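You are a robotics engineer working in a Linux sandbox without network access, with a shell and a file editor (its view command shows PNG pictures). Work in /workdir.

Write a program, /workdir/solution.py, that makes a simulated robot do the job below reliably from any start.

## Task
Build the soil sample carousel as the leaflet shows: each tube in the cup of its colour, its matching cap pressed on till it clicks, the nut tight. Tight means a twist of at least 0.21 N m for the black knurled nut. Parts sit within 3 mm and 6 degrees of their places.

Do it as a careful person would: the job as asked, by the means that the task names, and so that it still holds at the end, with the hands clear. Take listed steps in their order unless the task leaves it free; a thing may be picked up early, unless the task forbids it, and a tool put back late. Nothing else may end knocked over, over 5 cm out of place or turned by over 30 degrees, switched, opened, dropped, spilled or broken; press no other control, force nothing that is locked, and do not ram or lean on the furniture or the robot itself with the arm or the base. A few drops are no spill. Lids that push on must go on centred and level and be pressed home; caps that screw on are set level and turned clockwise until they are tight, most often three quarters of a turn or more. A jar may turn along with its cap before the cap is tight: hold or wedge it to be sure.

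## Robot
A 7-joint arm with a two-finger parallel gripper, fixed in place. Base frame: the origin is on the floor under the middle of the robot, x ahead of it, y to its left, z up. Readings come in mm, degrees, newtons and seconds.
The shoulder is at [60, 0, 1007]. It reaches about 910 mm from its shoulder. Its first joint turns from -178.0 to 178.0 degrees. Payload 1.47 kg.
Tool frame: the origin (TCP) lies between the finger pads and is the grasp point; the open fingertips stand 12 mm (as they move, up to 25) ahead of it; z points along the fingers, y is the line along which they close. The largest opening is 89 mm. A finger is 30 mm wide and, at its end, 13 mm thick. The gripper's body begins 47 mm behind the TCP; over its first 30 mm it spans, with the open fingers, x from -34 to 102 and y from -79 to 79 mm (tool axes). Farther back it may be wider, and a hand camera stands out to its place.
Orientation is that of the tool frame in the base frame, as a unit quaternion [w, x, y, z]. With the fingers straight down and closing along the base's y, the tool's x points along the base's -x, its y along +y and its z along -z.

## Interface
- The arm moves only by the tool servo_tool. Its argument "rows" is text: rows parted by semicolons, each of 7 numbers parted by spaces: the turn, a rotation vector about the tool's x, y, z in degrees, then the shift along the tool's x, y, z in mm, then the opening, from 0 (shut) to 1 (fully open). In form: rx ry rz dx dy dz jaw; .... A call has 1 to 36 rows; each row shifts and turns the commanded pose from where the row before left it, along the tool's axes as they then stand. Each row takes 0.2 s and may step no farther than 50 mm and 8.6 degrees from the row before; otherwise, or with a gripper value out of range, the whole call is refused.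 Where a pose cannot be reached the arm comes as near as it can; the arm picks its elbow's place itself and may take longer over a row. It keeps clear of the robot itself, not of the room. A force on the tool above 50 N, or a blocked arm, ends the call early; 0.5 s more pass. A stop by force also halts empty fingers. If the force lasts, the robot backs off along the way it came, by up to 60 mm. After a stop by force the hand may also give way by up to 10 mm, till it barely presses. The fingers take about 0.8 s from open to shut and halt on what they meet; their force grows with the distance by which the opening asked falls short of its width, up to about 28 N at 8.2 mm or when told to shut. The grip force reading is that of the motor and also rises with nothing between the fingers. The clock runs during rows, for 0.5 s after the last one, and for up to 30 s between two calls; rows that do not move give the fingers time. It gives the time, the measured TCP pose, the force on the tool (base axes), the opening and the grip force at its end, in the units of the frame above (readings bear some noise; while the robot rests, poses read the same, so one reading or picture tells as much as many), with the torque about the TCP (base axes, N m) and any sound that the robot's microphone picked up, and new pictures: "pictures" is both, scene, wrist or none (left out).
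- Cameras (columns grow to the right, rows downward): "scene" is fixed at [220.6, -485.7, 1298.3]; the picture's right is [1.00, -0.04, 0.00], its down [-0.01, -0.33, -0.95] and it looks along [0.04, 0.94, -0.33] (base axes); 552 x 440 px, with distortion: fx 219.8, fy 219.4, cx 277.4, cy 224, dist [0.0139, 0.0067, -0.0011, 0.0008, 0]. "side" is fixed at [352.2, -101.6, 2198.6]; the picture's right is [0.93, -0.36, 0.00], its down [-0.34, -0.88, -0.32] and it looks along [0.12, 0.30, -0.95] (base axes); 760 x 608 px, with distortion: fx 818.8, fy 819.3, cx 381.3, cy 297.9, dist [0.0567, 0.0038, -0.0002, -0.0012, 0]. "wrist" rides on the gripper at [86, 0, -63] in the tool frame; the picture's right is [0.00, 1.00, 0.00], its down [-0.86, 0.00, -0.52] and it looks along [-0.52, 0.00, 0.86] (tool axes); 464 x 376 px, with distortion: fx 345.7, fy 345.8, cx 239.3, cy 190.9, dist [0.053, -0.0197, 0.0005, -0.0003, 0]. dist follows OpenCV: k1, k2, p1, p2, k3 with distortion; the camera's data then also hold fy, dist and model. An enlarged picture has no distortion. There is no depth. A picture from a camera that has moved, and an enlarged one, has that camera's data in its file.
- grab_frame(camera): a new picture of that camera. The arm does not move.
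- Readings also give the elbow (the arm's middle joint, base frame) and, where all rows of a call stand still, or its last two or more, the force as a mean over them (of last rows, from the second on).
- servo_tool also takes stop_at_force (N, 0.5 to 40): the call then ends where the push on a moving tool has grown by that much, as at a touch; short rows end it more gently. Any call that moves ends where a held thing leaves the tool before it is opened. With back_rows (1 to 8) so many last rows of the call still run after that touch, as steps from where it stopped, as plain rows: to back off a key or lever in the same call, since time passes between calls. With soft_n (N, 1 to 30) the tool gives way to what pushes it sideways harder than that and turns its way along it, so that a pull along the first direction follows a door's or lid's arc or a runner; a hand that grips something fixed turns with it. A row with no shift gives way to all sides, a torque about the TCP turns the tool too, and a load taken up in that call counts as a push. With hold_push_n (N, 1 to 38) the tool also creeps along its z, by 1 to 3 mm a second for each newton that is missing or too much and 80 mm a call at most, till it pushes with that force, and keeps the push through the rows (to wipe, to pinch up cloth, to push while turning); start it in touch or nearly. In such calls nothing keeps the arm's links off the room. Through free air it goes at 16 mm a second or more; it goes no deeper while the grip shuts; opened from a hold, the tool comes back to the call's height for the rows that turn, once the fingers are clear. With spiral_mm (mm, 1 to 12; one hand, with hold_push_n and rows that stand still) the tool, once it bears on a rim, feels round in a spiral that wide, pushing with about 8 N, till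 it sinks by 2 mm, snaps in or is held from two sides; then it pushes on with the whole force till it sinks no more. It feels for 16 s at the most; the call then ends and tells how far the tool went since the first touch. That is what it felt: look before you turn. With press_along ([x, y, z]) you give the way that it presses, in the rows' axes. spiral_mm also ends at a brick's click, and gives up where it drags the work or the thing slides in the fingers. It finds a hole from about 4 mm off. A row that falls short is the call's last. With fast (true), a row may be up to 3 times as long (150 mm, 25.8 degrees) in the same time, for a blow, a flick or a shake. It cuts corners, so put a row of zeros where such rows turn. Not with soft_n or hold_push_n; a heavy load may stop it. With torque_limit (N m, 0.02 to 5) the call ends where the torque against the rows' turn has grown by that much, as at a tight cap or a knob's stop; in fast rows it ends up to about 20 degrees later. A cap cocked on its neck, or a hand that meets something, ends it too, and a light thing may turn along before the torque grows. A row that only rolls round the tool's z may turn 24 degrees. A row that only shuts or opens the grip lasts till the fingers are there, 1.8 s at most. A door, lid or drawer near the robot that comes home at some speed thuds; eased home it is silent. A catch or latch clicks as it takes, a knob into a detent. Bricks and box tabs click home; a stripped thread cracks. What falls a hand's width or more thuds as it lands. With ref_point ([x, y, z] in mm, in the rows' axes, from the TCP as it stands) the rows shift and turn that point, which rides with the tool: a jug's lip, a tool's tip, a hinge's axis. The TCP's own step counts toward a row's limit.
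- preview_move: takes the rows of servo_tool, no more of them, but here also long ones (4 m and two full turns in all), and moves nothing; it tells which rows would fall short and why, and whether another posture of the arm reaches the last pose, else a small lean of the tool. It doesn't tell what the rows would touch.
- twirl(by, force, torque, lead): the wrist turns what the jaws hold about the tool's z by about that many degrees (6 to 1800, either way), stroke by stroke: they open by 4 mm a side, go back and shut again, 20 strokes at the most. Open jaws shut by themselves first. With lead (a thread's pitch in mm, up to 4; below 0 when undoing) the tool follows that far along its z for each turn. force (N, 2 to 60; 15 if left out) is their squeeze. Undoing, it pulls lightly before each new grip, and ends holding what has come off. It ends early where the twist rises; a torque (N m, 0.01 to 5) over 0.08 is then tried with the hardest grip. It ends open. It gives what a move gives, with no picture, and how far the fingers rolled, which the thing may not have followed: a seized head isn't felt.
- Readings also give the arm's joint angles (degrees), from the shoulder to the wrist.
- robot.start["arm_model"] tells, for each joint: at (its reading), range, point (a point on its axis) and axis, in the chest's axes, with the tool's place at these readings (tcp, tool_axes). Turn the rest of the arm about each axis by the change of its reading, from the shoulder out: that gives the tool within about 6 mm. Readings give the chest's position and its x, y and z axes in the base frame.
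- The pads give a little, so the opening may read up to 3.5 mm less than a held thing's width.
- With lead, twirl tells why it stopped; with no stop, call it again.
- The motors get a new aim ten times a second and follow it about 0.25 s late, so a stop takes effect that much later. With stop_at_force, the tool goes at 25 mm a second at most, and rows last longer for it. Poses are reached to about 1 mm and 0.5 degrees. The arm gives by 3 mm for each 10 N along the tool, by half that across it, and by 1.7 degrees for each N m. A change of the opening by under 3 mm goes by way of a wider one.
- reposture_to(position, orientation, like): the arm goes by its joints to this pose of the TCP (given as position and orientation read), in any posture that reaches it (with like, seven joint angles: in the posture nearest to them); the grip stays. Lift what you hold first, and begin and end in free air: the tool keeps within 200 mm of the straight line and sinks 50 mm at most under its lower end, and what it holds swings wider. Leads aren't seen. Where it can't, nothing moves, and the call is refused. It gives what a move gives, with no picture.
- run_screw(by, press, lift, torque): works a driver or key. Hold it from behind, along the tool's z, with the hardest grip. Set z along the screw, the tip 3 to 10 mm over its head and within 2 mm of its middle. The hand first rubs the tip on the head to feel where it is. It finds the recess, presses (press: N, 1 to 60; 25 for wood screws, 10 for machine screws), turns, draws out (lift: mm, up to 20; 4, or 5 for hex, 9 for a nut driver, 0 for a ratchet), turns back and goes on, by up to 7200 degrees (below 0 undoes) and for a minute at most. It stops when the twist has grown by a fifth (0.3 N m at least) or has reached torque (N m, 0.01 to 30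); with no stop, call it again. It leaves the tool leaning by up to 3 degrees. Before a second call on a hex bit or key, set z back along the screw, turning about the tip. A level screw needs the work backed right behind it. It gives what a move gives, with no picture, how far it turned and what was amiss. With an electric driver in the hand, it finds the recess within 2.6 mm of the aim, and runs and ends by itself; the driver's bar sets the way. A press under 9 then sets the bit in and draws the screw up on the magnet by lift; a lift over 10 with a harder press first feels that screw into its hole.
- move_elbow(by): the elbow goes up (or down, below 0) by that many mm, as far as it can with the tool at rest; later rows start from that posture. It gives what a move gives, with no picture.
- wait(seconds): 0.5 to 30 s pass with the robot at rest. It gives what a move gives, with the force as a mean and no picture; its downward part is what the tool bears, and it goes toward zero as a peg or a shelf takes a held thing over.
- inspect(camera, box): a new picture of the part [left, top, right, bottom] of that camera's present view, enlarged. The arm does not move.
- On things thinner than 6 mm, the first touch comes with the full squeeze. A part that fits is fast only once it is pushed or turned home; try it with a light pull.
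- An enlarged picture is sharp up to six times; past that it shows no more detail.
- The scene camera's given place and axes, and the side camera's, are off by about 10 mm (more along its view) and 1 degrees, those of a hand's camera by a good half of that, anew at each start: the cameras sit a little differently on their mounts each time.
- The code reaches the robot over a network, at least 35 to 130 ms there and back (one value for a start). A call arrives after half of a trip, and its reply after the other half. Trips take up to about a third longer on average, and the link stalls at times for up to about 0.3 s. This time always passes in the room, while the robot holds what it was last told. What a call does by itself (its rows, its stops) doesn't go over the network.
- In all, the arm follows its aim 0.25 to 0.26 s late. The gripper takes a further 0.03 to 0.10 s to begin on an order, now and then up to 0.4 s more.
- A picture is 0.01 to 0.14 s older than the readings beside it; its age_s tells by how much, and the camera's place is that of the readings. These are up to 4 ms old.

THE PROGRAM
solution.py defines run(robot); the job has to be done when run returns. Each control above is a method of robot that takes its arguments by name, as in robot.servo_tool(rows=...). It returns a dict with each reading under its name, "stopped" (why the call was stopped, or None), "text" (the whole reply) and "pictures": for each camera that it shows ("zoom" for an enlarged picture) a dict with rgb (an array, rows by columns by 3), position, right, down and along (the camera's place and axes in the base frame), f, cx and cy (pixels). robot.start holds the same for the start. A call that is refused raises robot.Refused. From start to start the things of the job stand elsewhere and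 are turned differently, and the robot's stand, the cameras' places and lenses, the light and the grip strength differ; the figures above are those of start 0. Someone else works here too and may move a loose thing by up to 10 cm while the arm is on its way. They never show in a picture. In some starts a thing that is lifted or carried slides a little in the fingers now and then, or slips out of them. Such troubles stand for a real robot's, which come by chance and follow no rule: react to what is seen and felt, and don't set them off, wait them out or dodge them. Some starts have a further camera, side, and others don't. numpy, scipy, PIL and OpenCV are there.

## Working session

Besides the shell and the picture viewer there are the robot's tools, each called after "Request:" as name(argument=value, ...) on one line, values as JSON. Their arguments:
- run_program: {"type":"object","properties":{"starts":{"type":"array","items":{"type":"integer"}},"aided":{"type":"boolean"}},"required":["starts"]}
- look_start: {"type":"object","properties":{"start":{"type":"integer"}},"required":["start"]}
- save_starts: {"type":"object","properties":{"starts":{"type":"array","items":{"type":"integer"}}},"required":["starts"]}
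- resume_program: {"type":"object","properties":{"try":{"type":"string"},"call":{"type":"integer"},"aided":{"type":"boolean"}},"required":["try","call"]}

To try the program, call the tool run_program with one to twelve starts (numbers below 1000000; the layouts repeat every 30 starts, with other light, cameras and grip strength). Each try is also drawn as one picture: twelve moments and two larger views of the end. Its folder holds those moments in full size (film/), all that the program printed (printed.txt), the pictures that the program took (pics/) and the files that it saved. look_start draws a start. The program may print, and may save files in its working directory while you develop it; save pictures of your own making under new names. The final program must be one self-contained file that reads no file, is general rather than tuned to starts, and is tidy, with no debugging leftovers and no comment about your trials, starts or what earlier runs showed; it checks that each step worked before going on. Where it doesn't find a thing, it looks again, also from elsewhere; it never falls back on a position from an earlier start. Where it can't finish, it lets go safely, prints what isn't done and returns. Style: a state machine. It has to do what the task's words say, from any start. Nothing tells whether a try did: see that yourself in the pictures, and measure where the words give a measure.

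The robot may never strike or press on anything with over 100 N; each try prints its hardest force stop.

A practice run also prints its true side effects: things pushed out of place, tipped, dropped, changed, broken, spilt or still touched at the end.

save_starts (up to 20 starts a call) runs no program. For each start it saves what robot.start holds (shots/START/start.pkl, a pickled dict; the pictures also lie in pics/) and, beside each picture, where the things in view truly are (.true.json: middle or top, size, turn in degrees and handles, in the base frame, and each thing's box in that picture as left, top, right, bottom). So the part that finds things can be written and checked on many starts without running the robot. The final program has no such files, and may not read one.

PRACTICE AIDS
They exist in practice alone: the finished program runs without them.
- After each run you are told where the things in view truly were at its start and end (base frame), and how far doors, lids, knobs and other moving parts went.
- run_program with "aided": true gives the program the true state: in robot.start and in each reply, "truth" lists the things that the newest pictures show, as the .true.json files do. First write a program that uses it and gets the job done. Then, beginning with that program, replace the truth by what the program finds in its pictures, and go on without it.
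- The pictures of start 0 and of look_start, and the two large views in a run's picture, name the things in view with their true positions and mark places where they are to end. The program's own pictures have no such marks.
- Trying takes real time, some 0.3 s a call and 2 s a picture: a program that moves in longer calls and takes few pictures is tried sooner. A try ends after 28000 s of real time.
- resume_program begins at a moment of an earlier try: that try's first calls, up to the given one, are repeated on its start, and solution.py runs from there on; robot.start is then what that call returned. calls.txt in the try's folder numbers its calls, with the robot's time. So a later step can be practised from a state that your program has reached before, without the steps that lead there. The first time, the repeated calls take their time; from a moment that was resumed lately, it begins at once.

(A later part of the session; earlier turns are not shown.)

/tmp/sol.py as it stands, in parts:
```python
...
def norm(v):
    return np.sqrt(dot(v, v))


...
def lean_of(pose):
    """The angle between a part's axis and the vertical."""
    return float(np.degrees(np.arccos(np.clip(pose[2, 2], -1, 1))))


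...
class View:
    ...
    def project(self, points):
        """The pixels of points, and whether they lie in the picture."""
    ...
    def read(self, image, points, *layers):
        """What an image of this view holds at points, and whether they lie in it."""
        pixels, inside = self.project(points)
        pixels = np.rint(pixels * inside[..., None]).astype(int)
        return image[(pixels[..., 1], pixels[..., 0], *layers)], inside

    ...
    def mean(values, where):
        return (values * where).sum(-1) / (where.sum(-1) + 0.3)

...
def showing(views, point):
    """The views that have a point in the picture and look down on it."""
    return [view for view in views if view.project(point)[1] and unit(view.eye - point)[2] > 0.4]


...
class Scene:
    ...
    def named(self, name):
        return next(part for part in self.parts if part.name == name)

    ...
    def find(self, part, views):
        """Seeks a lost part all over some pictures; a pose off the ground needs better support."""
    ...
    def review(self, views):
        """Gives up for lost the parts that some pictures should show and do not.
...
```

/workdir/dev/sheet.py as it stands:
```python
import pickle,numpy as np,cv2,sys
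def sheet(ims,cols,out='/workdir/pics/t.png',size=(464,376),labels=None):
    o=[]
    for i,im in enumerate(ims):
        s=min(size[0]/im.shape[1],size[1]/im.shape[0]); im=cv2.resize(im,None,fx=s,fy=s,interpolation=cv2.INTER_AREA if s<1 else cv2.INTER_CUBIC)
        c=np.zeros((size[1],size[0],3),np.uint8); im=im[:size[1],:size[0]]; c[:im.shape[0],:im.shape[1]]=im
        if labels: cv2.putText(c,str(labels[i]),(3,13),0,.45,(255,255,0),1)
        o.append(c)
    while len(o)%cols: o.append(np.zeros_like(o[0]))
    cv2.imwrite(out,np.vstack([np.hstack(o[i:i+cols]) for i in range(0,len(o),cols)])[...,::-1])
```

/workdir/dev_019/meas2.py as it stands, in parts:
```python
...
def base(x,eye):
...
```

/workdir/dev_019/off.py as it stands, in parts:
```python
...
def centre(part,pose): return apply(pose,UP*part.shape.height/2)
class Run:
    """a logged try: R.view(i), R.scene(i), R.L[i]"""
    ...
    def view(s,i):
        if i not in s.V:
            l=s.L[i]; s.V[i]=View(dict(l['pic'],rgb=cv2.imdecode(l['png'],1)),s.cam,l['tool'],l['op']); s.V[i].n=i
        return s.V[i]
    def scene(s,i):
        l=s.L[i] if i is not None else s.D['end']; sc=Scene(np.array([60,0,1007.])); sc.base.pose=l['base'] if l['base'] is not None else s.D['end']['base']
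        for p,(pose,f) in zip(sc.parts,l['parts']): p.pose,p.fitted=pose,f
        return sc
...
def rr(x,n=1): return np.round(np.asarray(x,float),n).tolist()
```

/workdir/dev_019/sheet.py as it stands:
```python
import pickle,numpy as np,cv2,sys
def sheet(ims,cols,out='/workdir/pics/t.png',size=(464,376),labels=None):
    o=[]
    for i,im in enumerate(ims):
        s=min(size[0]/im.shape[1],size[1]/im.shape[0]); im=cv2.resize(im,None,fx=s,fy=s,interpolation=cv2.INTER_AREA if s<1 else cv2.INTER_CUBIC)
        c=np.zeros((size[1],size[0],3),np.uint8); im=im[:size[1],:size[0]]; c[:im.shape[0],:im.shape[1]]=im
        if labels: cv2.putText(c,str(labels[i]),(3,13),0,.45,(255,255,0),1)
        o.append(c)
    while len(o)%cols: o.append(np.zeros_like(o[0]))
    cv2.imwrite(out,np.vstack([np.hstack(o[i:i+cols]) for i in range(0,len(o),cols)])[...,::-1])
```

```bash
cd /workdir && cat dev/zdev.py dev/off.py dev/tref.py dev/an.sh dev/tr.sh dev/build.sh dev/cfg.py dev/ed.py; ls runs; df -h /workdir | tail -1
```

```text
# ======================= development aids (never part of the final build) =======================
import pickle as _pk, time as _tm, traceback as _tb
_LOG=[]; _JOB=[None]; _T0=_tm.time(); _TRUTH={}
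def _short(n): return {'brass collar':'collar','white cup plate':'cup plate','grey guide plate':'guide plate','orange star keeper':'star','black knurled nut':'nut'}.get(n,n.replace(' sample tube',' tube').replace(' tube cap',' cap'))
_F=[None]
def _say(*a):
    if _F[0] is None: _F[0]=open('trace.txt','w')
    print(*a,file=_F[0],flush=True)
def _r(x,n=1): return np.round(np.asarray(x,float),n).tolist()
def _snapshot(j):
    sc=j.scene; e=j.errand
    return dict(mount=j.camera.mount,ground=j.camera.ground,base=sc.base.pose,parts=[(p.pose if p.pose is None else p.pose.copy(),p.fitted) for p in sc.parts],part=j.part and j.part.name,hold=e and e.hold.copy(),holding=j.holding,clock=j.arm.reply['clock'])
def _look(self):
    self.arm.settle(); r=self.robot.inspect(camera='wrist',box=self.camera.box); pic=r['pictures']['zoom']
    T={_short(t['name']):t for t in r.get('truth') or []}; _TRUTH.clear(); _TRUTH.update(T)
    _LOG.append(dict(state=self.state_name,pic={k:v for k,v in pic.items() if k!='rgb'},png=cv2.imencode('.png',pic['rgb'])[1],tool=self.arm.measured,op=self.arm.opening,truth=T,**_snapshot(self)))
    v=View(pic,self.camera,self.arm.measured,self.arm.opening); v.n=len(_LOG)-1; return v
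Job.look=_look
def _wrap_state(name):
    f=getattr(Job,name)
    def g(self):
        self.state_name=name; t=_tm.process_time(); n=len(_LOG); res=None
        try:
            res=f(self); return res
        except Exception as ex:
            res=ex; raise
        finally:
            a=self.arm; e=self.errand; x=''
            if name=='choose' and res==State.APPROACH: x='pick %s m%.1f%s %s'%(_r(e.pick,0),e.merit,' axial'*e.axial+' skew'*int(e.opening>e.part.shape.grip_width+11),'' if e.spot is None else 'spot %s slant %d h%d'%(_r(e.spot,0),e.slant,e.heading))
            if name=='calibrate' and self.scene.base.pose is not None: x='base %s %.2f mount %s'%(_r(self.scene.base.pose[:3,3],2),yaw_of(self.scene.base.pose),_r(self.camera.mount[:3,3],2))
            if name in('insert',): x='left %.1f heard %s'%(self.height_left(),a.heard[:40])
            if name=='grasp': x='op %.1f f%.0f'%(a.opening,a.reply['finger_force'])
            if name=='take_stock':
                x='missing %s clutter %d'%([p.name for p in self.scene.parts if p.pose is None],len(self.scene.clutter)); _pk.dump((self.scene.clutter,self.scene.floor_space),open('map.pkl','wb'))
            if name=='check' and self.part.pose is not None: x='off %s yaw %.1f lean %.1f'%(_r(self.part.shape.middle(self.part.pose)-self.part.shape.middle(self.scene.place_of(self.part))),wrap(yaw_of(self.part.pose)-yaw_of(self.scene.base.pose)),lean_of(self.part.pose))
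            _say('%4.0f c%d v%d %-9s %-11s cpu%.1f %s%s'%(a.reply['clock'],_CALLS[0],n,name,self.part.name if self.part else '',_tm.process_time()-t,x,'' if isinstance(res,State) else ' !! %r'%res))
    setattr(Job,name,g)
for _s in State:
    if _s is not State.END: _wrap_state(_s.name.lower())
_sight=Scene.sight
def _sight2(self,part,guess,views):
    s=_sight(self,part,guess,views)
    if _JOB[0].state_name=='approach':
        t=_TRUTH.get(part.name); _say('       sight e%.2f c%.2f n%d mark%.1f moved %s lean %.0f'%(s.edges,s.colour,s.count,s.mark,_r(s.pose[:3,3]-guess[:3,3]),lean_of(s.pose)),'err %s %.0f'%(_r(part.shape.middle(s.pose)-t['centre']),wrap(yaw_of(s.pose)-t['yaw']) if part.shape.symmetry else 0) if t else '')
    return s
Scene.sight=_sight2
_sh=Job.see_hold
def _sh2(self,view):
    h=self.errand.hold; ok=_sh(self,view); g=self.errand.hold; sh=self.part.shape; t=_TRUTH.get(self.part.name); s=judge(sh,view.tool@g,[view])
    _say('       hold ok=%s e%.2f c%.2f d%s rot%s'%(ok,s.edges,s.colour,_r(sh.middle(g)-sh.middle(h),2),_r(Rotation.from_matrix(g[:3,:3]@h[:3,:3].T).as_rotvec(degrees=True))),'err %s tilt %s'%(_r(sh.middle(view.tool@g)-t['centre']),t['tilt']) if t else '')
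    return ok
Job.see_hold=_sh2
_sf=Job.see_fitted
def _sf2(self,part,views,others):
    s=_sf(self,part,views,others); _say('       fitted %s e%.2f c%.2f n%d off %s'%(part.name,s.edges,s.colour,s.count,_r(part.shape.middle(s.pose)-part.shape.middle(self.scene.place_of(part))))); return s
Job.see_fitted=_sf2
_cal=Scene.calibrate
def _cal2(self,views):
    s=_cal(self,views); _say('       cal views %d e%.2f mark %.1f'%(len(views),s.edges,s.mark)); return s
Scene.calibrate=_cal2
_press=Arm.press
def _press2(self,force,*a,**k):
    p=self.measured[:3,3]; l=_JOB[0].height_left(); _press(self,force,*a,**k); _say('       PRESS at left %.1f %s %s went %s: %s'%(l,force,list(k),_r(self.measured[:3,3]-p),(self.reply['stopped'] or '')[:70]))
Arm.press=_press2
_tw=Job.twist_borne
def _tw2(self):
    n=_CALLS[0]; t=_tw(self); _say('       twist %.3f after %d rows'%(t,_CALLS[0]-n-1)); return t
Job.twist_borne=_tw2
_find=Scene.find
def _find2(self,part,views):
    _find(self,part,views); T={}
    for v in views: T.update(_LOG[v.n]['truth'])
    t=T.get(part.name); c=None if part.pose is None else part.shape.middle(part.pose)
    if _JOB[0].state_name!='take_stock' or c is None or (t and (norm(c-t['centre'])>6 or (abs(lean_of(part.pose)-t['tilt'])>10 and part.kind!='collar'))):
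        _say('       FIND',part.name,None if c is None else (_r(c,0),round(lean_of(part.pose))),'truth',t and (t['centre'],t['tilt']))
Scene.find=_find2
_lose=Scene.review
def _rev2(self,views):
    a=[p for p in self.parts if p.pose is not None]; _lose(self,views)
    for p in a:
        if p.pose is None: _say('       REVIEW lost',p.name,_r(p.last_seen,0),'truth',(_TRUTH.get(p.name) or {}).get('centre'))
Scene.review=_rev2
_CALLS=[0]
_swing=Arm.swing
def _swing2(self,hand):
    q=posture(hand,self.shoulder)[0]; d=self.joints-q
    try: ok=_swing(self,hand)
    except Exception as ex:
        if _JOB[0].state_name!='survey': _say('       SWING refused',_r(hand,0),'from',_r(self.hand,0),_r(d,0),str(ex)[:80])
        raise
    if _JOB[0].state_name!='survey' and (abs(d[:6]).max()>45 or not ok or abs(self.joints-q).max()>12): _say('       SWING',ok,_r(hand,0),'by',_r(d,0),'left',_r(self.joints-q,0))
    return ok
Arm.swing=_swing2
# ---- fault injection: the program is not told
DROP=0.0
SCRAMBLE={}
ONLY_PREP=False
_rng=np.random.default_rng(); _glide=Arm.glide; _DROPS={}
def _glide2(self,hands,gently=False):
    j=_JOB[0]
    if j.holding and j.state_name in('carry','set_down') and _DROPS.get(j.part.name,0)<1 and _rng.random()<DROP*{'nut':2,'star':1.5,'plate':1,'collar':1.5}.get(j.part.kind,1):
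        _DROPS[j.part.name]=1; k=_rng.integers(1,len(hands)+1)
        if not _glide(self,hands[:k],gently): return False
        _say('       INJECT drop',j.part.name,_r(self.hand,0)); self.jaw=min((j.part.shape.grip_width+12)/89,1)
        self.run_rows([[0,0,0,*_rng.normal(0,6,2),0]]*3); self.aim=self.measured
        self.settle(); self.set_opening(0); return False
    return _glide(self,hands,gently)
Arm.glide=_glide2
_next=Planner.next_errand
def _next2(self):
    for name,goal in list(SCRAMBLE.items()):
        p=self.scene.named(name)
        if p.pose is None: continue
        if abs(lean_of(p.pose)-goal)<20 or p.trips>5: _say('       INJECT scrambled',name,round(lean_of(p.pose))); del SCRAMBLE[name]; p.trips=0; continue
        def turns(shape,slant):
            k=8*(shape.height<30); return [90-k,k-90] if abs(slant)<45 else [(180-k)*np.sign(slant)]
        for e in self.errands(p,p.pose,TILTS,turns,self.scene.obstacles(p))[:8]:
            if e.merit>3 and self.find_spot(e): return e
        _say('       INJECT cannot scramble',name); del SCRAMBLE[name]
    e=_next(self)
    if ONLY_PREP and e and e.fitting: raise GiveUp('prepared')
    return e
Planner.next_errand=_next2
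class _Robot:
    def __init__(s,r): s.r=r; s.start=r.start; s.Refused=r.Refused
    def __getattr__(s,n):
        def f(**k):
            _CALLS[0]+=1; r=getattr(s.r,n)(**k)
            st=r.get('stopped')
            if r.get('heard') and 'snap' not in str(r['heard']): _say('       HEARD',r['heard'])
            if (st and 'as much as was asked' not in st and 'spiral_mm' not in k) or 'out of reach' in r['text']: _say('       STOP',n,(st or r['text'][max(r['text'].find('out of reach')-30,0):].split('\n')[0])[:160],r.get('position'),_r(r['joint angles'],0))
            if n=='twirl': _say('       twirl',r.get('fingers rolled'),r['position'],r['wrist_torque'])
            return r
        return f
def run(robot):
    globals()['_rng']=np.random.default_rng(int(abs(sum(robot.start['position']))*10)+int(robot.start['pictures']['wrist']['rgb'].sum()%9973))
    j=_JOB[0]=Job(_Robot(robot))
    try: j.run()
    except Exception: _say(_tb.format_exc()); print(_tb.format_exc()[-900:])
    finally: _pk.dump(dict(log=_LOG if len(_LOG)<165 else _LOG[:45]+[dict(l,png=l['png'] if i>len(_LOG)-165 else None) for i,l in enumerate(_LOG[45:])],end=_snapshot(j),start={k:v for k,v in robot.start.items() if k!='pictures'},wrist=robot.start['pictures']['wrist']),open('log.pkl','wb')); _say('real %.0f cpu %.0f'%(_tm.time()-_T0,_tm.process_time()))
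import pickle,sys,time,glob,json; sys.path.insert(0,'/workdir/dev')
from sheet import sheet
import types
_m=types.ModuleType('sol'); sys.modules['sol']=_m
_src=''.join(open(f).read() for f in sorted(glob.glob('/workdir/dev/[a-z]_*.py'))); open('/tmp/sol.py','w').write(_src)
exec(compile(_src,'/tmp/sol.py','exec'),_m.__dict__); globals().update({k:v for k,v in _m.__dict__.items() if not k.startswith('__')})
def quat(r): w,x,y,z=r['orientation']; return frame(r['position'],Rotation.from_quat([x,y,z,w]).as_matrix())
def survey(n):
    D=pickle.load(open(glob.glob('/workdir/runs/01[23]_start%d/log.pkl'%n)[0],'rb')); cam=Camera(D['start']['wrist'],quat(D['start']))
    return cam,[View(l['pic'],cam,l['tool'],l['op']) for l in D['log']]
STARTS=[0,1,2,3,6,8,9,11,12,13,15,16,18]
def short(n):
    return {'brass collar':'collar','white cup plate':'cup plate','grey guide plate':'guide plate','orange star keeper':'star','black knurled nut':'nut'}.get(n,n.replace(' sample tube',' tube').replace(' tube cap',' cap'))
def truth(n):
    T={}
    for f in glob.glob('/workdir/shots/%d/pics/*.true.json'%n):
        j=json.load(open(f)); j=j if isinstance(j,list) else j.get('things',j)
        for t in j: T[short(t['name'])]=t
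    return T
def draw(view,things,S=2,others=(),crop=None):
    im=cv2.resize(view.rgb,None,fx=S,fy=S,interpolation=cv2.INTER_CUBIC); P=[]
    for shape,pose in things:
        m=match_edges(shape,pose,view,others,1.0); pts=outline(shape.edges[m[0]],pose,view.eye)[0]; _,_,g,nz=misfit(shape,pose,view,m); ok=m[1].copy(); ok[ok]=abs(g)<.3+1.5*nz
        uv=(view.project(pts)[0]+.5)*S-.5; P.append(uv)
        for u,o in zip(uv,ok): cv2.circle(im,(int(round(u[0])),int(round(u[1]))),1,(0,255,255) if o else (255,0,255),-1)
    if crop and len(P[0]):
        c=(P[0].min(0)+P[0].max(0))/2; h=np.ptp(P[0],axis=0).max()*.5*crop+6; a=(c-h).clip(0).astype(int); b=(c+h).astype(int); im=im[a[1]:b[1],a[0]:b[0]]
    return im
def calibrated(n):
    cam,V=survey(n); sc=Scene(np.array([60,0,1007.])); cam.mount,cam.ground,sc.base.pose=pickle.load(open('/tmp/cal%d.pkl'%n,'rb')); return cam,V,sc
def centre(part,pose): return apply(pose,UP*part.shape.height/2)
class Run:
    """a logged try: R.view(i), R.scene(i), R.L[i]"""
    def __init__(s,name):
        s.dir=glob.glob('/workdir/runs/%s*'%name)[0] if not name.startswith('/') else name
        if '_start' in name and not name.startswith('/'): s.dir='/workdir/runs/'+name
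        s.D=pickle.load(open(s.dir+'/log.pkl','rb')); s.L=s.D['log']; s.cam=Camera(s.D['wrist'],quat(s.D['start'])); s.given=s.cam.mount
        s.cam.mount,s.cam.ground=s.D['end']['mount'],s.D['end']['ground']; s.V={}
    def view(s,i):
        if i not in s.V:
            l=s.L[i]; s.V[i]=View(dict(l['pic'],rgb=cv2.imdecode(l['png'],1)),s.cam,l['tool'],l['op']); s.V[i].n=i
        return s.V[i]
    def scene(s,i):
        l=s.L[i] if i is not None else s.D['end']; sc=Scene(np.array([60,0,1007.])); sc.base.pose=l['base'] if l['base'] is not None else s.D['end']['base']
        for p,(pose,f) in zip(sc.parts,l['parts']): p.pose,p.fitted=pose,f
        return sc
    def where(s,state=None,part=None):
        return [i for i,l in enumerate(s.L) if (state is None or l['state']==state) and (part is None or (l['part'] and part in l['part']))]
    def truth0(s):
        T={}
        for i in s.where('survey')[::-1]: T.update(s.L[i]['truth'])
        return T
def rr(x,n=1): return np.round(np.asarray(x,float),n).tolist()
"""re-run find on every logged search / compare with truth: tref.py RUNPREFIX..."""
from off import *
import multiprocessing as mp, itertools
def one(name):
    R=Run(name); out=[]; n=0
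    for key,g in itertools.groupby(range(len(R.L)),lambda i:(R.L[i]['state'],R.L[i]['part'])):
        g=list(g)
        if key[0]!='search': continue
        sc=R.scene(g[0]); p=sc.named(key[1]); V=[R.view(i) for i in g[-4:]]; T={}
        for i in g[-4:]: T.update(R.L[i]['truth'])
        t=T.get(p.name)
        if p.pose is not None or not t: continue
        sc.review(V); sc.find(p,V); n+=1
        if p.pose is None: out.append('v%d %s NONE %s %s seen%d'%(g[0],p.name,t['centre'],t['tilt'],len(showing(V,np.array(t['centre'])))))
        elif norm(centre(p,p.pose)-t['centre'])>(6 if p.name=='star' else 3) or (abs(lean_of(p.pose)-t['tilt'])>8 and not(p.name=='collar' and t['tilt']==180)): out.append('v%d %s err%s lean %.0f/%s'%(g[0],p.name,rr(centre(p,p.pose)-t['centre']),lean_of(p.pose),t['tilt']))
    return '%s n%d %s'%(name,n,'; '.join(out))
if __name__=='__main__':
    import os,io,contextlib
    names=[os.path.basename(d) for a in sys.argv[1:] for d in sorted(glob.glob('/workdir/runs/%s*'%a))]
    def q(n):
        with contextlib.redirect_stdout(io.StringIO()): return one(n)
    with mp.Pool(2) as P: print('\n'.join(P.map(q,names,1)))
#!/bin/sh
# an.sh RUNPREFIX [context]: anomalies of the traces
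for d in $(ls -d /workdir/runs/$1* | sort -V); do echo "== $(basename $d) $(tail -1 $d/trace.txt)"; grep -E -B${2:-0} '!!|FIND|REVIEW|INJECT|SWING|STOP|HEARD|Traceback|missing \[.[a-z]' $d/trace.txt | grep -v -e 'STOP twirl the twist' -e '^--' | sed -e 's/  */ /g' -e 's/ cpu[0-9.]*//' -e 's/stopped in row [0-9]*: //' | cut -c1-${3:-150}; done
#!/bin/sh
# tr.sh RUN PATTERN [after] [before]: part of a trace
grep -m1 -A${3:-14} -B${4:-0} -e "$2" /workdir/runs/$1/trace.txt | grep -v -e ' recover ' -e 'cpu0.0 $' | sed -e 's/  */ /g' -e 's/ cpu[0-9.]*//' -e 's/\.0\([],]\)/\1/g' -e 's/, /,/g' -e 's/mark9.0 //' | cut -c1-150
#!/bin/sh
# build.sh [dev] [extra files]
cd /workdir/dev; cat [a-z]_*.py > ../solution.py; if [ "$1" = dev ]; then shift; cat zdev.py "$@" >> ../solution.py; fi; python3 -m py_compile ../solution.py; rm -rf ../__pycache__; wc -l ../solution.py
DROP=0.12
import re,glob
def sub(mod,old,new,count=1):
    p=glob.glob('/workdir/dev/%s_*.py'%mod)[0]; s=open(p).read()
    assert s.count(old)>=1,('missing',old[:70]); assert count!=1 or s.count(old)==1,('many',old[:70])
    open(p,'w').write(s.replace(old,new))
def redef(mod,name,new):
    """replace a def/class (with decorators) by name; name may be Class.method"""
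    import ast
    p=glob.glob('/workdir/dev/%s_*.py'%mod)[0]; s=open(p).read(); L=s.split('\n'); node=ast.parse(s)
    for n in name.split('.'): node=next(x for x in node.body if getattr(x,'name',None)==n)
    a=min([node.lineno]+[d.lineno for d in node.decorator_list])-1; b=node.end_lineno
    if not new.strip():
        while a>0 and not L[a-1].strip(): a-=1
    L[a:b]=new.strip('\n').split('\n') if new.strip() else []
    open(p,'w').write('\n'.join(L))
002_start1
004_start0
005_start0
006_start0
007_start0
008_start0
009_start0
010_start0
011_start0
012_start0
012_start11
013_start1
013_start12
013_start13
013_start15
013_start16
013_start18
013_start2
013_start3
013_start6
013_start8
013_start9
014_start0
015_start1
015_start10
015_start11
015_start12
015_start2
015_start3
015_start4
015_start5
015_start6
015_start7
015_start8
015_start9
016_start11
016_start13
016_start14
016_start15
016_start16
016_start17
016_start18
016_start2
016_start3
016_start5
016_start6
016_start9
017_start15
017_start18
017_start19
017_start2
017_start30
017_start31
017_start34
017_start37
017_start38
017_start40
017_start42
017_start6
018_start31
018_start34
018_start37
018_start40
018_start43
018_start45
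019_start60
019_start61
019_start64
019_start66
019_start67
019_start68
019_start70
019_start71
019_start72
019_start73
019_start76
019_start79
020_start102
020_start103
020_start62
020_start63
020_start65
020_start69
020_start74
020_start75
020_start77
020_start78
020_start96
020_start98
/dev/vda        252G  3.6G   78G   5% /
```

```bash
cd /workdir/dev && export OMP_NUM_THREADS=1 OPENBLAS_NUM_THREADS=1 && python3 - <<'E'
s=open('tref.py').read()
s=s.replace("if key[0]!='search': continue","if key[0]!='search' or any(R.L[i]['png'] is None for i in g): continue")
open('tref.py','w').write(s)
E
time python3 tref.py 016 017 018 019 020
```

```text
multiprocessing.pool.RemoteTraceback: 
"""
Traceback (most recent call last):
  File "/workdir/dev/tref.py", line 21, in q
    with contextlib.redirect_stdout(io.StringIO()): return one(n)
                                                           ~~~^^^
  File "/workdir/dev/tref.py", line 5, in one
    R=Run(name); out=[]; n=0
  File "/workdir/dev/off.py", line 37, in __init__
    s.D=pickle.load(open(s.dir+'/log.pkl','rb')); s.L=s.D['log']; s.cam=Camera(s.D['wrist'],quat(s.D['start'])); s.given=s.cam.mount
                    ~~~~^^^^^^^^^^^^^^^^^^^^^^^
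FileNotFoundError: [Errno 2] No such file or directory: '/workdir/runs/016_start18/log.pkl'
"""

The above exception was the direct cause of the following exception:

Traceback (most recent call last):
  File "/workdir/dev/tref.py", line 22, in <module>
    with mp.Pool(2) as P: print('\n'.join(P.map(q,names,1)))
                                          ~~~~~^^^^^^^^^^^
FileNotFoundError: [Errno 2] No such file or directory: '/workdir/runs/016_start18/log.pkl'

real	3m36.587s
user	5m52.922s
sys	0m1.687s
```

```bash
cd /workdir && sh dev/an.sh 020_start65 | grep -v SWING; sh dev/an.sh 020_start102 | grep -v SWING;  sh dev/an.sh 020_start78 | grep -v SWING; sh dev/an.sh 020_start98 | grep -v SWING | head -30
```

```text
== 020_start65 real 2544 cpu 428
 INJECT drop red cap [324.0, 576.0, 814.0, -201.0, -10.0]
 391 c254 v49 set_down red cap !! Trouble('the red cap slipped out of the fingers')
 FIND red cap ([280.0, 693.0, 747.0], 180) truth ([318.0, 582.0, 750.0], 9)
 431 c278 v52 approach red cap !! Trouble('the red cap is not where it was')
 FIND red cap ([316.0, 583.0, 761.0], 12) truth ([318.0, 582.0, 750.0], 9)
 485 c311 v56 approach red cap !! Trouble('the red cap is not where it was')
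 FIND red cap ([566.0, 710.0, 755.0], 91) truth ([318.0, 582.0, 750.0], 9)
 REVIEW lost red cap [566.0, 710.0, 755.0] truth [318.0, 572.0, 747.0]
 FIND red cap None truth ([318.0, 572.0, 747.0], 0)
 INJECT drop blue cap [584.0, 433.0, 920.0, -262.0, 0.0]
 HEARD thud
1145 c750 v126 carry blue cap !! Trouble('the blue cap slipped out of the fingers')
 FIND blue cap ([583.0, 429.0, 747.0], 180) truth ([582.0, 429.0, 747.0], 180)
1225 c806 v131 approach blue cap !! Trouble('the blue cap is not where it was')
 FIND blue cap ([598.0, 290.0, 755.0], 92) truth ([597.0, 291.0, 756.0], 90)
== 020_start102 real 1995 cpu 379
 INJECT drop yellow tube [468.0, 392.0, 1033.0, -259.0, -10.0]
 HEARD thud
 209 c159 v41 set_down yellow tube !! Trouble('the yellow tube slipped out of the fingers')
 FIND yellow tube ([469.0, 390.0, 777.0], 0) truth ([469.0, 390.0, 777.0], 0)
 INJECT drop collar [624.0, 422.0, 811.0, -69.0, -10.0]
 259 c195 v45 set_down collar !! Trouble('the collar slipped out of the fingers')
 FIND collar None truth ([631.0, 418.0, 748.0], 18)
 FIND collar None truth ([631.0, 418.0, 748.0], 18)
 386 c313 v78 take_stock nut missing ['collar'] clutter 1506
 FIND collar None truth ([631.0, 418.0, 748.0], 18)
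 519 c413 v110 take_stock nut missing ['collar'] clutter 3000
 FIND collar ([625.0, 420.0, 754.0], 90) truth ([631.0, 418.0, 748.0], 18)
 682 c519 v140 approach collar !! Trouble('the collar is not where it was')
 FIND collar None truth ([631.0, 418.0, 748.0], 18)
 FIND collar None truth ([631.0, 418.0, 748.0], 18)
 808 c637 v176 take_stock nut missing ['collar'] clutter 2922
 FIND collar ([622.0, 422.0, 764.0], 0) truth ([631.0, 418.0, 748.0], 18)
 977 c743 v206 approach collar !! Trouble('the collar is not where it was')
 FIND collar ([627.0, 418.0, 754.0], 89) truth ([631.0, 418.0, 748.0], 18)
1027 c777 v212 grasp collar op 38.0 f0 !! Trouble('the fingers did not close on the collar')
 FIND collar ([665.0, 466.0, 744.0], 0) truth ([665.0, 466.0, 744.0], 0)
 INJECT drop guide plate [432.0, 475.0, 1008.0, 78.0, -0.0]
 HEARD thud
1218 c904 v224 carry guide plate !! Trouble('the guide plate slipped out of the fingers')
 FIND guide plate None truth ([312.0, 550.0, 764.0], 145)
 FIND guide plate None truth ([312.0, 550.0, 764.0], 145)
1354 c1028 v260 take_stock nut missing ['guide plate'] clutter 3236
1354 c1028 v260 survey nut !! GiveUp('a part cannot be found or taken')
== 020_start78 real 2066 cpu 417
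 INJECT drop purple cap [395.0, 471.0, 880.0, -57.0, -10.0]
 HEARD thud
 382 c265 v49 set_down purple cap !! Trouble('the purple cap slipped out of the fingers')
 FIND purple cap ([399.0, 467.0, 747.0], 0) truth ([399.0, 467.0, 747.0], 0)
 424 c296 v53 grasp purple cap op 41.4 f0 !! Trouble('the fingers did not close on the purple cap')
 FIND purple cap ([402.0, 528.0, 747.0], 0) truth ([402.0, 528.0, 747.0], 0)
 INJECT drop yellow tube [523.0, 361.0, 1028.0, -240.0, 0.0]
 HEARD thud
 616 c416 v66 carry yellow tube !! Trouble('the yellow tube slipped out of the fingers')
 FIND yellow tube None truth ([506.0, 365.0, 878.0], 35)
 FIND yellow tube None truth ([506.0, 365.0, 878.0], 35)
 757 c535 v100 take_stock nut missing ['yellow tube'] clutter 1770
 FIND yellow tube None truth ([506.0, 365.0, 878.0], 35)
 887 c635 v132 take_stock nut missing ['yellow tube'] clutter 3534
 FIND yellow tube None truth ([506.0, 365.0, 878.0], 35)
1017 c733 v162 take_stock nut missing ['yellow tube'] clutter 1775
 FIND yellow tube None truth ([506.0, 365.0, 878.0], 35)
1144 c833 v194 take_stock nut missing ['yellow tube'] clutter 3595
 FIND yellow tube None truth ([506.0, 365.0, 878.0], 35)
1266 c931 v224 take_stock nut missing ['yellow tube'] clutter 2021
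 FIND yellow tube None truth ([506.0, 365.0, 878.0], 35)
1392 c1031 v256 take_stock nut missing ['yellow tube'] clutter 3642
1392 c1031 v256 survey nut !! GiveUp('a part cannot be found or taken')
== 020_start98 real 2413 cpu 388
 INJECT drop purple tube [353.0, 554.0, 884.0, -193.0, -35.0]
 287 c205 v45 set_down purple tube !! Trouble('the purple tube slipped out of the fingers')
 FIND purple tube ([457.0, 601.0, 753.0], 90) truth ([457.0, 601.0, 753.0], 90)
 350 c252 v50 approach purple tube !! Trouble('the purple tube is not where it was')
 FIND purple tube ([277.0, 593.0, 753.0], 90) truth ([277.0, 593.0, 753.0], 90)
 INJECT drop yellow tube [421.0, 477.0, 846.0, -29.0, 0.0]
 584 c400 v66 carry yellow tube !! Trouble('the yellow tube slipped out of the fingers')
 FIND yellow tube ([448.0, 504.0, 752.0], 90) truth ([448.0, 504.0, 753.0], 90)
 INJECT drop blue tube [400.0, 492.0, 845.0, -21.0, -0.0]
 777 c536 v80 carry blue tube !! Trouble('the blue tube slipped out of the fingers')
 FIND blue tube ([400.0, 491.0, 778.0], 0) truth ([400.0, 492.0, 777.0], 0)
 INJECT drop blue cap [603.0, 253.0, 981.0, -261.0, -0.0]
 HEARD thud, thud
1032 c702 v99 carry blue cap !! Trouble('the blue cap slipped out of the fingers')
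 FIND blue cap ([741.0, 151.0, 747.0], 0) truth ([741.0, 152.0, 747.0], 0)
 INJECT drop purple cap [652.0, 334.0, 878.0, -144.0, -0.0]
 HEARD thud
1144 c777 v107 carry purple cap !! Trouble('the purple cap slipped out of the fingers')
 FIND purple cap ([686.0, 318.0, 747.0], 180) truth ([686.0, 319.0, 747.0], 180)
 INJECT drop star [609.0, 243.0, 989.0, -265.0, -0.0]
 HEARD thud
1430 c966 v124 carry star !! Trouble('the star slipped out of the fingers')
 FIND star ([740.0, -33.0, 767.0], 0) truth ([738.0, -36.0, 750.0], 180)
1477 c1001 v128 approach star !! Trouble('the star is not where it was')
 FIND star ([742.0, -35.0, 763.0], 0) truth ([738.0, -36.0, 750.0], 180)
1518 c1030 v133 grasp star op 33.9 f0 !! Trouble('the fingers did not close on the star')
 FIND star ([742.0, -35.0, 764.0], 0) truth ([738.0, -36.0, 750.0], 180)
1547 c1052 v136 approach star !! Trouble('the star is not where it was')
 FIND star ([742.0, -35.0, 764.0], 0) truth ([738.0, -36.0, 750.0], 180)
```

```bash
cd /workdir/dev && export OMP_NUM_THREADS=1 OPENBLAS_NUM_THREADS=1 && cat > tref.py <<'E'
"""re-run find on every logged search (and later survey) / compare with truth: tref.py [hard] RUNPREFIX..."""
from off import *
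import multiprocessing as mp, itertools, os, io, contextlib
def cases(name):
    R=Run(name); seen=[]
    for key,g in itertools.groupby(range(len(R.L)),lambda i:(R.L[i]['state'],R.L[i]['part'] if R.L[i]['state']=='search' else None)):
        g=list(g)
        if key[0]=='search': g=g[-4:]
        elif key[0]=='survey' and g[0]>0 and R.L[g[0]]['base'] is not None and len(g)<40: pass
        else: continue
        g=[i for i in g if R.L[i]['png'] is not None]
        if len(g)<2: continue
        T={}
        for i in g: T.update(R.L[i]['truth'])
        sc=R.scene(g[0])
        for p in sc.parts:
            t=T.get(p.name)
            if p.pose is None and t and (key[0]=='survey' or p.name==key[1]):
                k=(p.name,tuple(t['centre']),key[0])
                if seen.count(k)<2: seen.append(k); yield R,g,p.name,t
def verdict(p,t,V):
    if p.pose is None: return 'NONE %s %s seen%d'%(t['centre'],t['tilt'],len(showing(V,np.array(t['centre']))))
    lean=lean_of(p.pose); tilt=t['tilt']
    if p.name=='collar': lean,tilt=min(lean,180-lean),min(tilt,180-tilt)
    if norm(centre(p,p.pose)-t['centre'])>(6 if p.name=='star' else 3 if abs(tilt%90)<3 or p.kind!='plate' else 20) or abs(lean-tilt)>5: return 'err%s lean %.0f/%s'%(rr(centre(p,p.pose)-t['centre']),lean,tilt)
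def one(name):
    out=[]; n=0; cpu=[]
    for R,g,pn,t in cases(name):
        if HARD and (name,g[0],pn) not in HARD: continue
        sc=R.scene(g[0]); p=sc.named(pn); V=[R.view(i) for i in g]; t0=time.process_time()
        sc.review(V); sc.find(p,V); n+=1; v=verdict(p,t,V); cpu.append(time.process_time()-t0)
        if v: out.append(((name,g[0],pn),'%s v%d(%d) %s %s cpu%.0f'%(name,g[0],len(g),pn,v,cpu[-1])))
    return n,out,cpu
if __name__=='__main__':
    HARD=None; args=sys.argv[1:]
    if args[0]=='hard': HARD=pickle.load(open('hard.pkl','rb')); args=args[1:]
    names=[os.path.basename(d) for a in args for d in sorted(glob.glob('/workdir/runs/%s*'%a)) if os.path.exists(d+'/log.pkl')]
    if HARD: names=[n for n in names if any(h[0]==n for h in HARD)]
    def q(n):
        with contextlib.redirect_stdout(io.StringIO()): return one(n)
    with mp.Pool(2) as P: res=P.map(q,names,1)
    bad=[o for r in res for o in r[1]]; print('\n'.join(o[1] for o in bad)); cpu=np.array([c for r in res for c in r[2]]); print(len(bad),'bad of',sum(r[0] for r in res),'cpu mean %.1f max %.0f'%(cpu.mean(),cpu.max()))
    if not HARD:
        old=pickle.load(open('hard.pkl','rb')) if os.path.exists('hard.pkl') else set()
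        pickle.dump(old|{o[0] for o in bad},open('hard.pkl','wb'))
E
time python3 tref.py 016 017 018 019 020
```

```text
017_start30 v114(4) star NONE [528.0, 366.0, 897.0] 2 seen4 cpu7
017_start30 v118(4) yellow tube NONE [523.0, 363.0, 842.0] 0 seen4 cpu8
017_start38 v120(4) nut NONE [917.0, 32.0, 750.0] 0 seen1 cpu23
018_start45 v43(3) collar NONE [305.0, 492.0, 744.0] 0 seen1 cpu2
020_start102 v141(3) collar NONE [631.0, 418.0, 748.0] 18 seen3 cpu5
020_start102 v207(3) collar err[-4.5, -0.2, 6.1] lean 89/18 cpu5
020_start102 v224(4) guide plate NONE [312.0, 550.0, 764.0] 145 seen4 cpu10
020_start102 v228(32) guide plate NONE [312.0, 550.0, 764.0] 145 seen10 cpu25
020_start65 v49(3) red cap err[-38.2, 111.2, -3.5] lean 180/9 cpu6
020_start65 v53(3) red cap err[-2.3, 0.6, 10.9] lean 12/9 cpu6
020_start65 v66(3) red cap NONE [318.0, 572.0, 747.0] 0 seen0 cpu6
020_start98 v124(4) star err[1.7, 3.3, 17.4] lean 0/180 cpu3
020_start98 v129(3) star err[4.0, 1.3, 13.0] lean 0/180 cpu5
13 bad of 143 cpu mean 3.0 max 25
real	4m4.586s
user	7m43.693s
sys	0m2.743s
```

```bash
cd /workdir/dev && export OMP_NUM_THREADS=1 OPENBLAS_NUM_THREADS=1 && cat sheet.py && cat > t.py <<'E'
from off import *
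def crop(R,i,c,h=60):
    v=R.view(i); uv,ins=v.project(np.array(c,float))
    if not ins: return np.zeros((2*h*2,2*h*2,3),np.uint8)
    im=cv2.copyMakeBorder(v.rgb,h,h,h,h,cv2.BORDER_CONSTANT); u,w=np.rint(uv).astype(int)
    return cv2.resize(im[w:w+2*h,u:u+2*h],None,fx=2,fy=2,interpolation=cv2.INTER_CUBIC)
ims=[]
R=Run('020_start65'); ims+=[crop(R,i,[318,582,750]) for i in (49,50,51,52,53,54)]
R=Run('020_start102'); ims+=[crop(R,i,[631,418,748]) for i in (140,141,142,143,207,208)]
ims+=[crop(R,i,[312,550,764],100)[::1] for i in (224,225,226,227)]
R=Run('020_start98'); ims+=[crop(R,i,[738,-36,750],80) for i in (124,125,126,127)]
R=Run('020_start78'); g=[i for i in range(len(R.L)) if R.L[i]['png'] is not None and i>70 and R.view(i).project(np.array([506,365,878.]))[1]]; print(g); ims+=[crop(R,i,[506,365,878],100) for i in g[:8:2]]
ims=[cv2.resize(i,(240,240)) for i in ims]
while len(ims)%6: ims.append(ims[0]*0)
im=np.vstack([np.hstack(ims[k:k+6]) for k in range(0,len(ims),6)]); cv2.imwrite('../pics/t.png',im[...,::-1])
E
python3 t.py
```

```text
import pickle,numpy as np,cv2,sys
def sheet(ims,cols,out='/workdir/pics/t.png',size=(464,376),labels=None):
    o=[]
    for i,im in enumerate(ims):
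        s=min(size[0]/im.shape[1],size[1]/im.shape[0]); im=cv2.resize(im,None,fx=s,fy=s,interpolation=cv2.INTER_AREA if s<1 else cv2.INTER_CUBIC)
        c=np.zeros((size[1],size[0],3),np.uint8); im=im[:size[1],:size[0]]; c[:im.shape[0],:im.shape[1]]=im
        if labels: cv2.putText(c,str(labels[i]),(3,13),0,.45,(255,255,0),1)
        o.append(c)
    while len(o)%cols: o.append(np.zeros_like(o[0]))
    cv2.imwrite(out,np.vstack([np.hstack(o[i:i+cols]) for i in range(0,len(o),cols)])[...,::-1])Traceback (most recent call last):
  File "/workdir/dev/t.py", line 9, in <module>
    R=Run('020_start102'); ims+=[crop(R,i,[631,418,748]) for i in (140,141,142,143,207,208)]
                                 ~~~~^^^^^^^^^^^^^^^^^^^
  File "/workdir/dev/t.py", line 3, in crop
    v=R.view(i); uv,ins=v.project(np.array(c,float))
  File "/workdir/dev/off.py", line 41, in view
    l=s.L[i]; s.V[i]=View(dict(l['pic'],rgb=cv2.imdecode(l['png'],1)),s.cam,l['tool'],l['op']); s.V[i].n=i
                                            ~~~~~~~~~~~~^^^^^^^^^^^^
cv2.error: OpenCV(4.12.0) /io/opencv/modules/imgcodecs/src/loadsave.cpp:1266: error: (-215:Assertion failed) !buf.empty() in function 'imdecode_'
```

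View /workdir/pics/t.png

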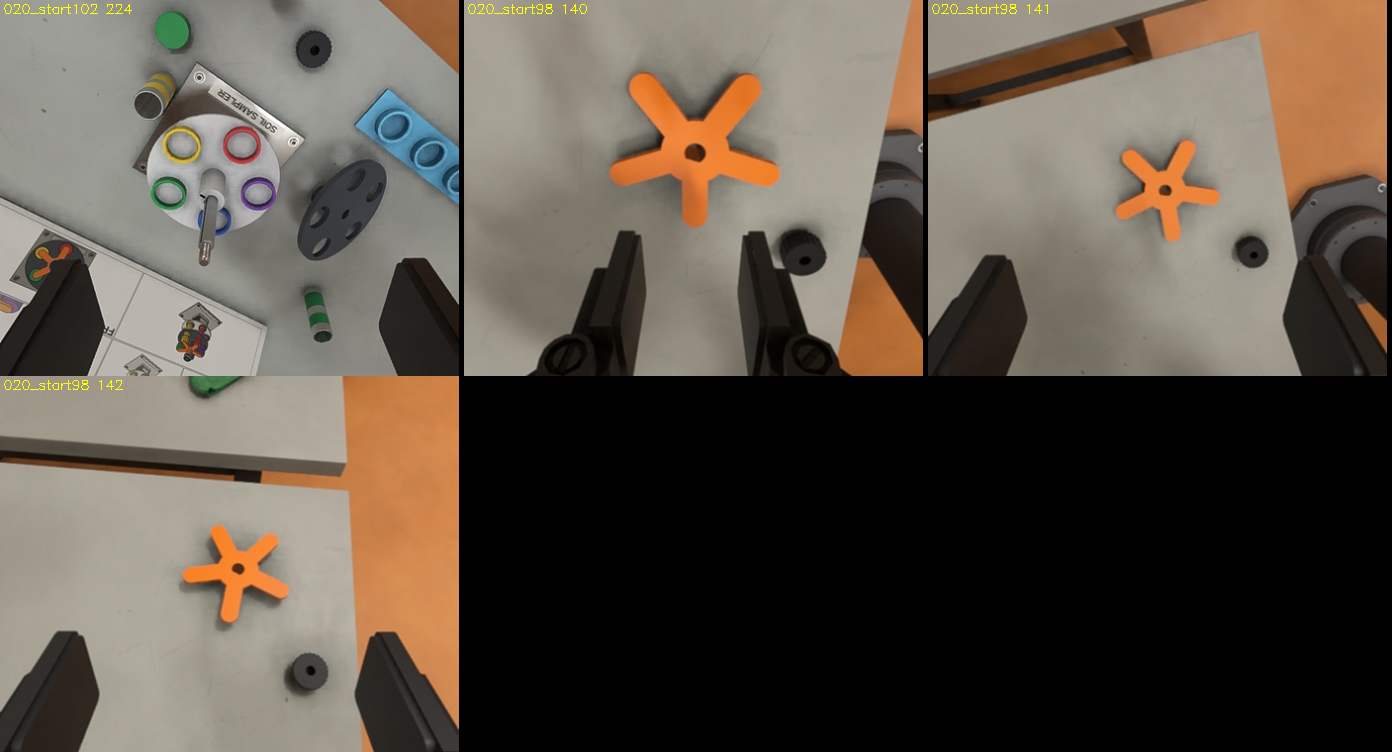

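```bash
cd /workdir/dev && export OMP_NUM_THREADS=1 OPENBLAS_NUM_THREADS=1 && sed -i 's/    v=R.view(i); uv,ins=v.project(np.array(c,float))/    if R.L[i]["png"] is None: return np.zeros((40,40,3),np.uint8)\n    v=R.view(i); uv,ins=v.project(np.array(c,float))/' t.py && python3 t.py
```

```text
[137, 138, 139, 154, 155, 156, 157, 168, 169, 170, 171, 172, 173, 184, 185, 186, 187, 198, 199, 200, 201, 216, 217, 218, 219, 230, 231, 232, 233, 234, 235, 246, 247, 248, 249]
```

View /workdir/pics/t.png

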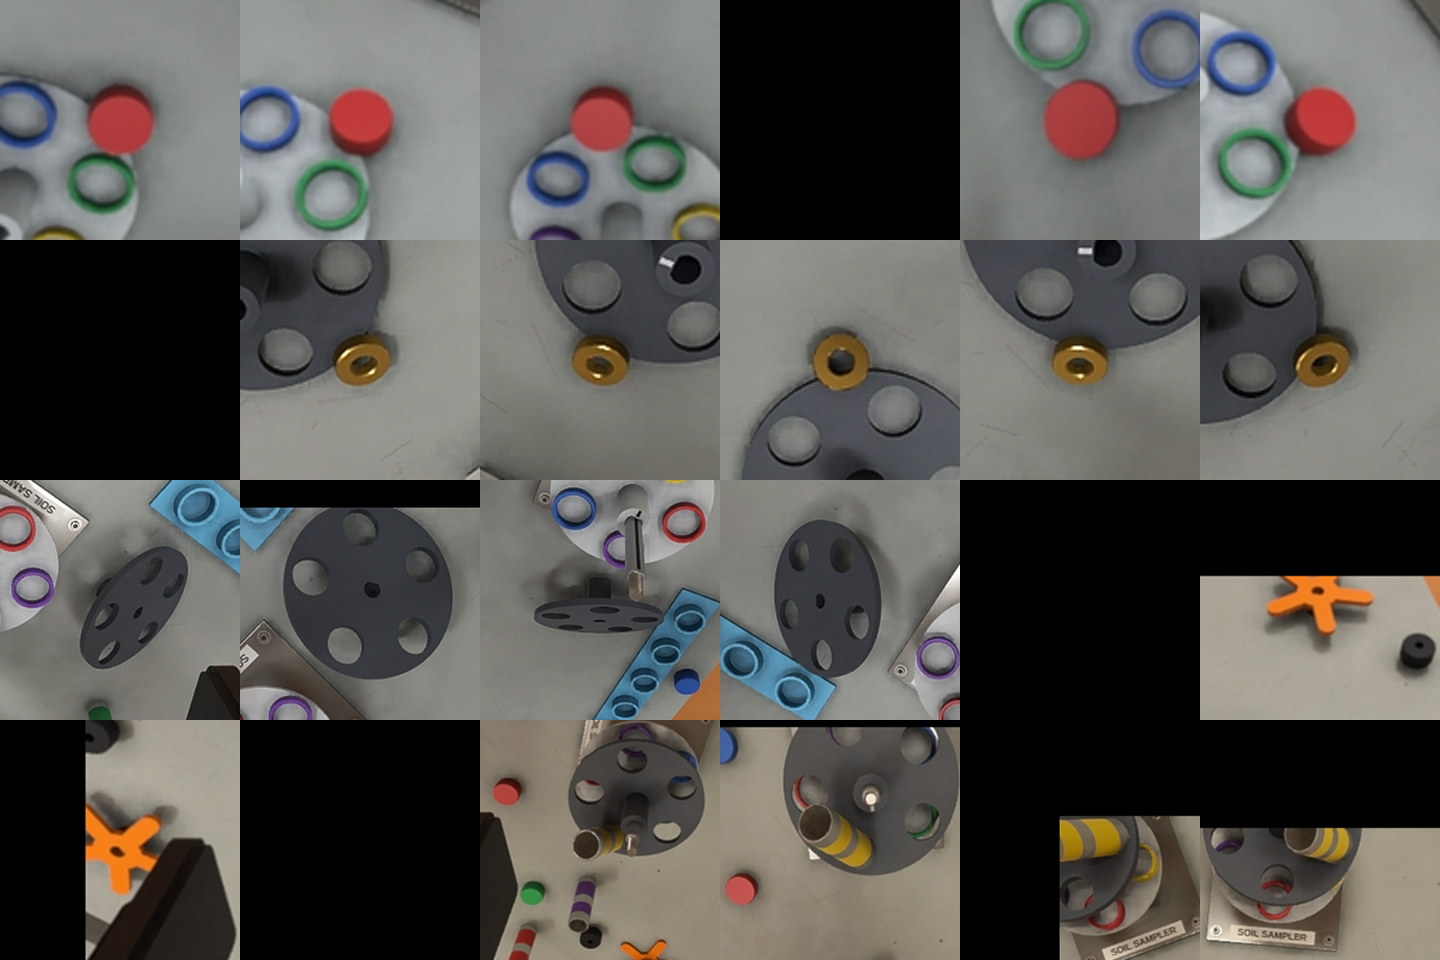

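```bash
cd /workdir/dev && export OMP_NUM_THREADS=1 OPENBLAS_NUM_THREADS=1 && cat > mkcases.py <<'E'
"""collect search cases into cases.pkl (small, fast to load)"""
from tref import *
C=[]
for d in sorted(glob.glob('/workdir/runs/0[12][0-9]_*')):
    n=os.path.basename(d)
    if n<'016' or not os.path.exists(d+'/log.pkl'): continue
    for R,g,pn,t in cases(n):
        C.append(dict(run=n,g=g,part=pn,t=t,L=[R.L[i] for i in g],cam=(R.cam.mount,R.cam.ground,R.cam.box),base=R.scene(g[0]).base.pose))
R=Run('020_start78')
for g in (range(132,162),range(162,194)):
    g=[i for i in g if R.L[i]['png'] is not None]; C.append(dict(run='020_start78',g=g,part='yellow tube',t=dict(centre=[506,365,878],tilt=35),L=[R.L[i] for i in g],cam=(R.cam.mount,R.cam.ground,R.cam.box),base=R.scene(g[0]).base.pose))
pickle.dump(C,open('/tmp/cases.pkl','wb')); print(len(C))
for i,c in enumerate(C):
    if c['t']['tilt']%90>3 and c['t']['tilt']%90<87 or c['t']['centre'][2]>790 or len(c['g'])>4: print(i,c['run'],c['g'][0],len(c['g']),c['part'],c['t']['centre'],c['t']['tilt'])
E
python3 mkcases.py
```

```text
145
0 016_start13 41 3 yellow tube [580.0, -190.0, 759.0] 80
10 016_start16 71 30 blue tube [292.0, 499.0, 753.0] 90
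11 016_start16 71 30 purple tube [448.0, 476.0, 777.0] 0
12 016_start16 71 30 red tube [398.0, 563.0, 777.0] 0
13 016_start16 71 30 yellow cap [616.0, -21.0, 747.0] 0
14 016_start16 71 30 green cap [352.0, -268.0, 747.0] 0
15 016_start16 71 30 blue cap [443.0, 392.0, 747.0] 0
16 016_start16 71 30 purple cap [551.0, -219.0, 747.0] 0
17 016_start16 71 30 red cap [624.0, 277.0, 747.0] 0
18 016_start16 71 30 star [455.0, -270.0, 750.0] 0
19 016_start16 71 30 nut [336.0, -180.0, 750.0] 0
21 016_start16 140 4 nut [490.0, 80.0, 921.0] 0
37 017_start30 42 4 yellow tube [536.0, 307.0, 756.0] 95
41 017_start30 114 4 star [528.0, 366.0, 897.0] 2
42 017_start30 118 4 yellow tube [523.0, 363.0, 842.0] 0
43 017_start30 122 30 yellow tube [523.0, 363.0, 842.0] 0
50 017_start38 44 3 blue tube [401.0, 466.0, 758.0] 96
56 017_start38 124 30 nut [917.0, 32.0, 750.0] 0
68 018_start45 46 30 collar [305.0, 492.0, 744.0] 0
70 018_start45 102 3 green tube [201.0, 577.0, 756.0] 86
78 019_start66 90 4 purple tube [426.0, 387.0, 842.0] 0
91 020_start102 141 3 collar [631.0, 418.0, 748.0] 18
92 020_start102 207 3 collar [631.0, 418.0, 748.0] 18
94 020_start102 224 4 guide plate [312.0, 550.0, 764.0] 145
95 020_start102 228 32 guide plate [312.0, 550.0, 764.0] 145
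99 020_start62 50 3 cup plate [470.0, 470.0, 771.0] 8
103 020_start63 78 4 yellow tube [523.0, 363.0, 842.0] 0
107 020_start65 49 3 red cap [318.0, 582.0, 750.0] 9
108 020_start65 53 3 red cap [318.0, 582.0, 750.0] 9
110 020_start65 69 30 red cap [318.0, 572.0, 747.0] 0
143 020_start78 137 25 yellow tube [506, 365, 878] 35
144 020_start78 162 32 yellow tube [506, 365, 878] 35
```

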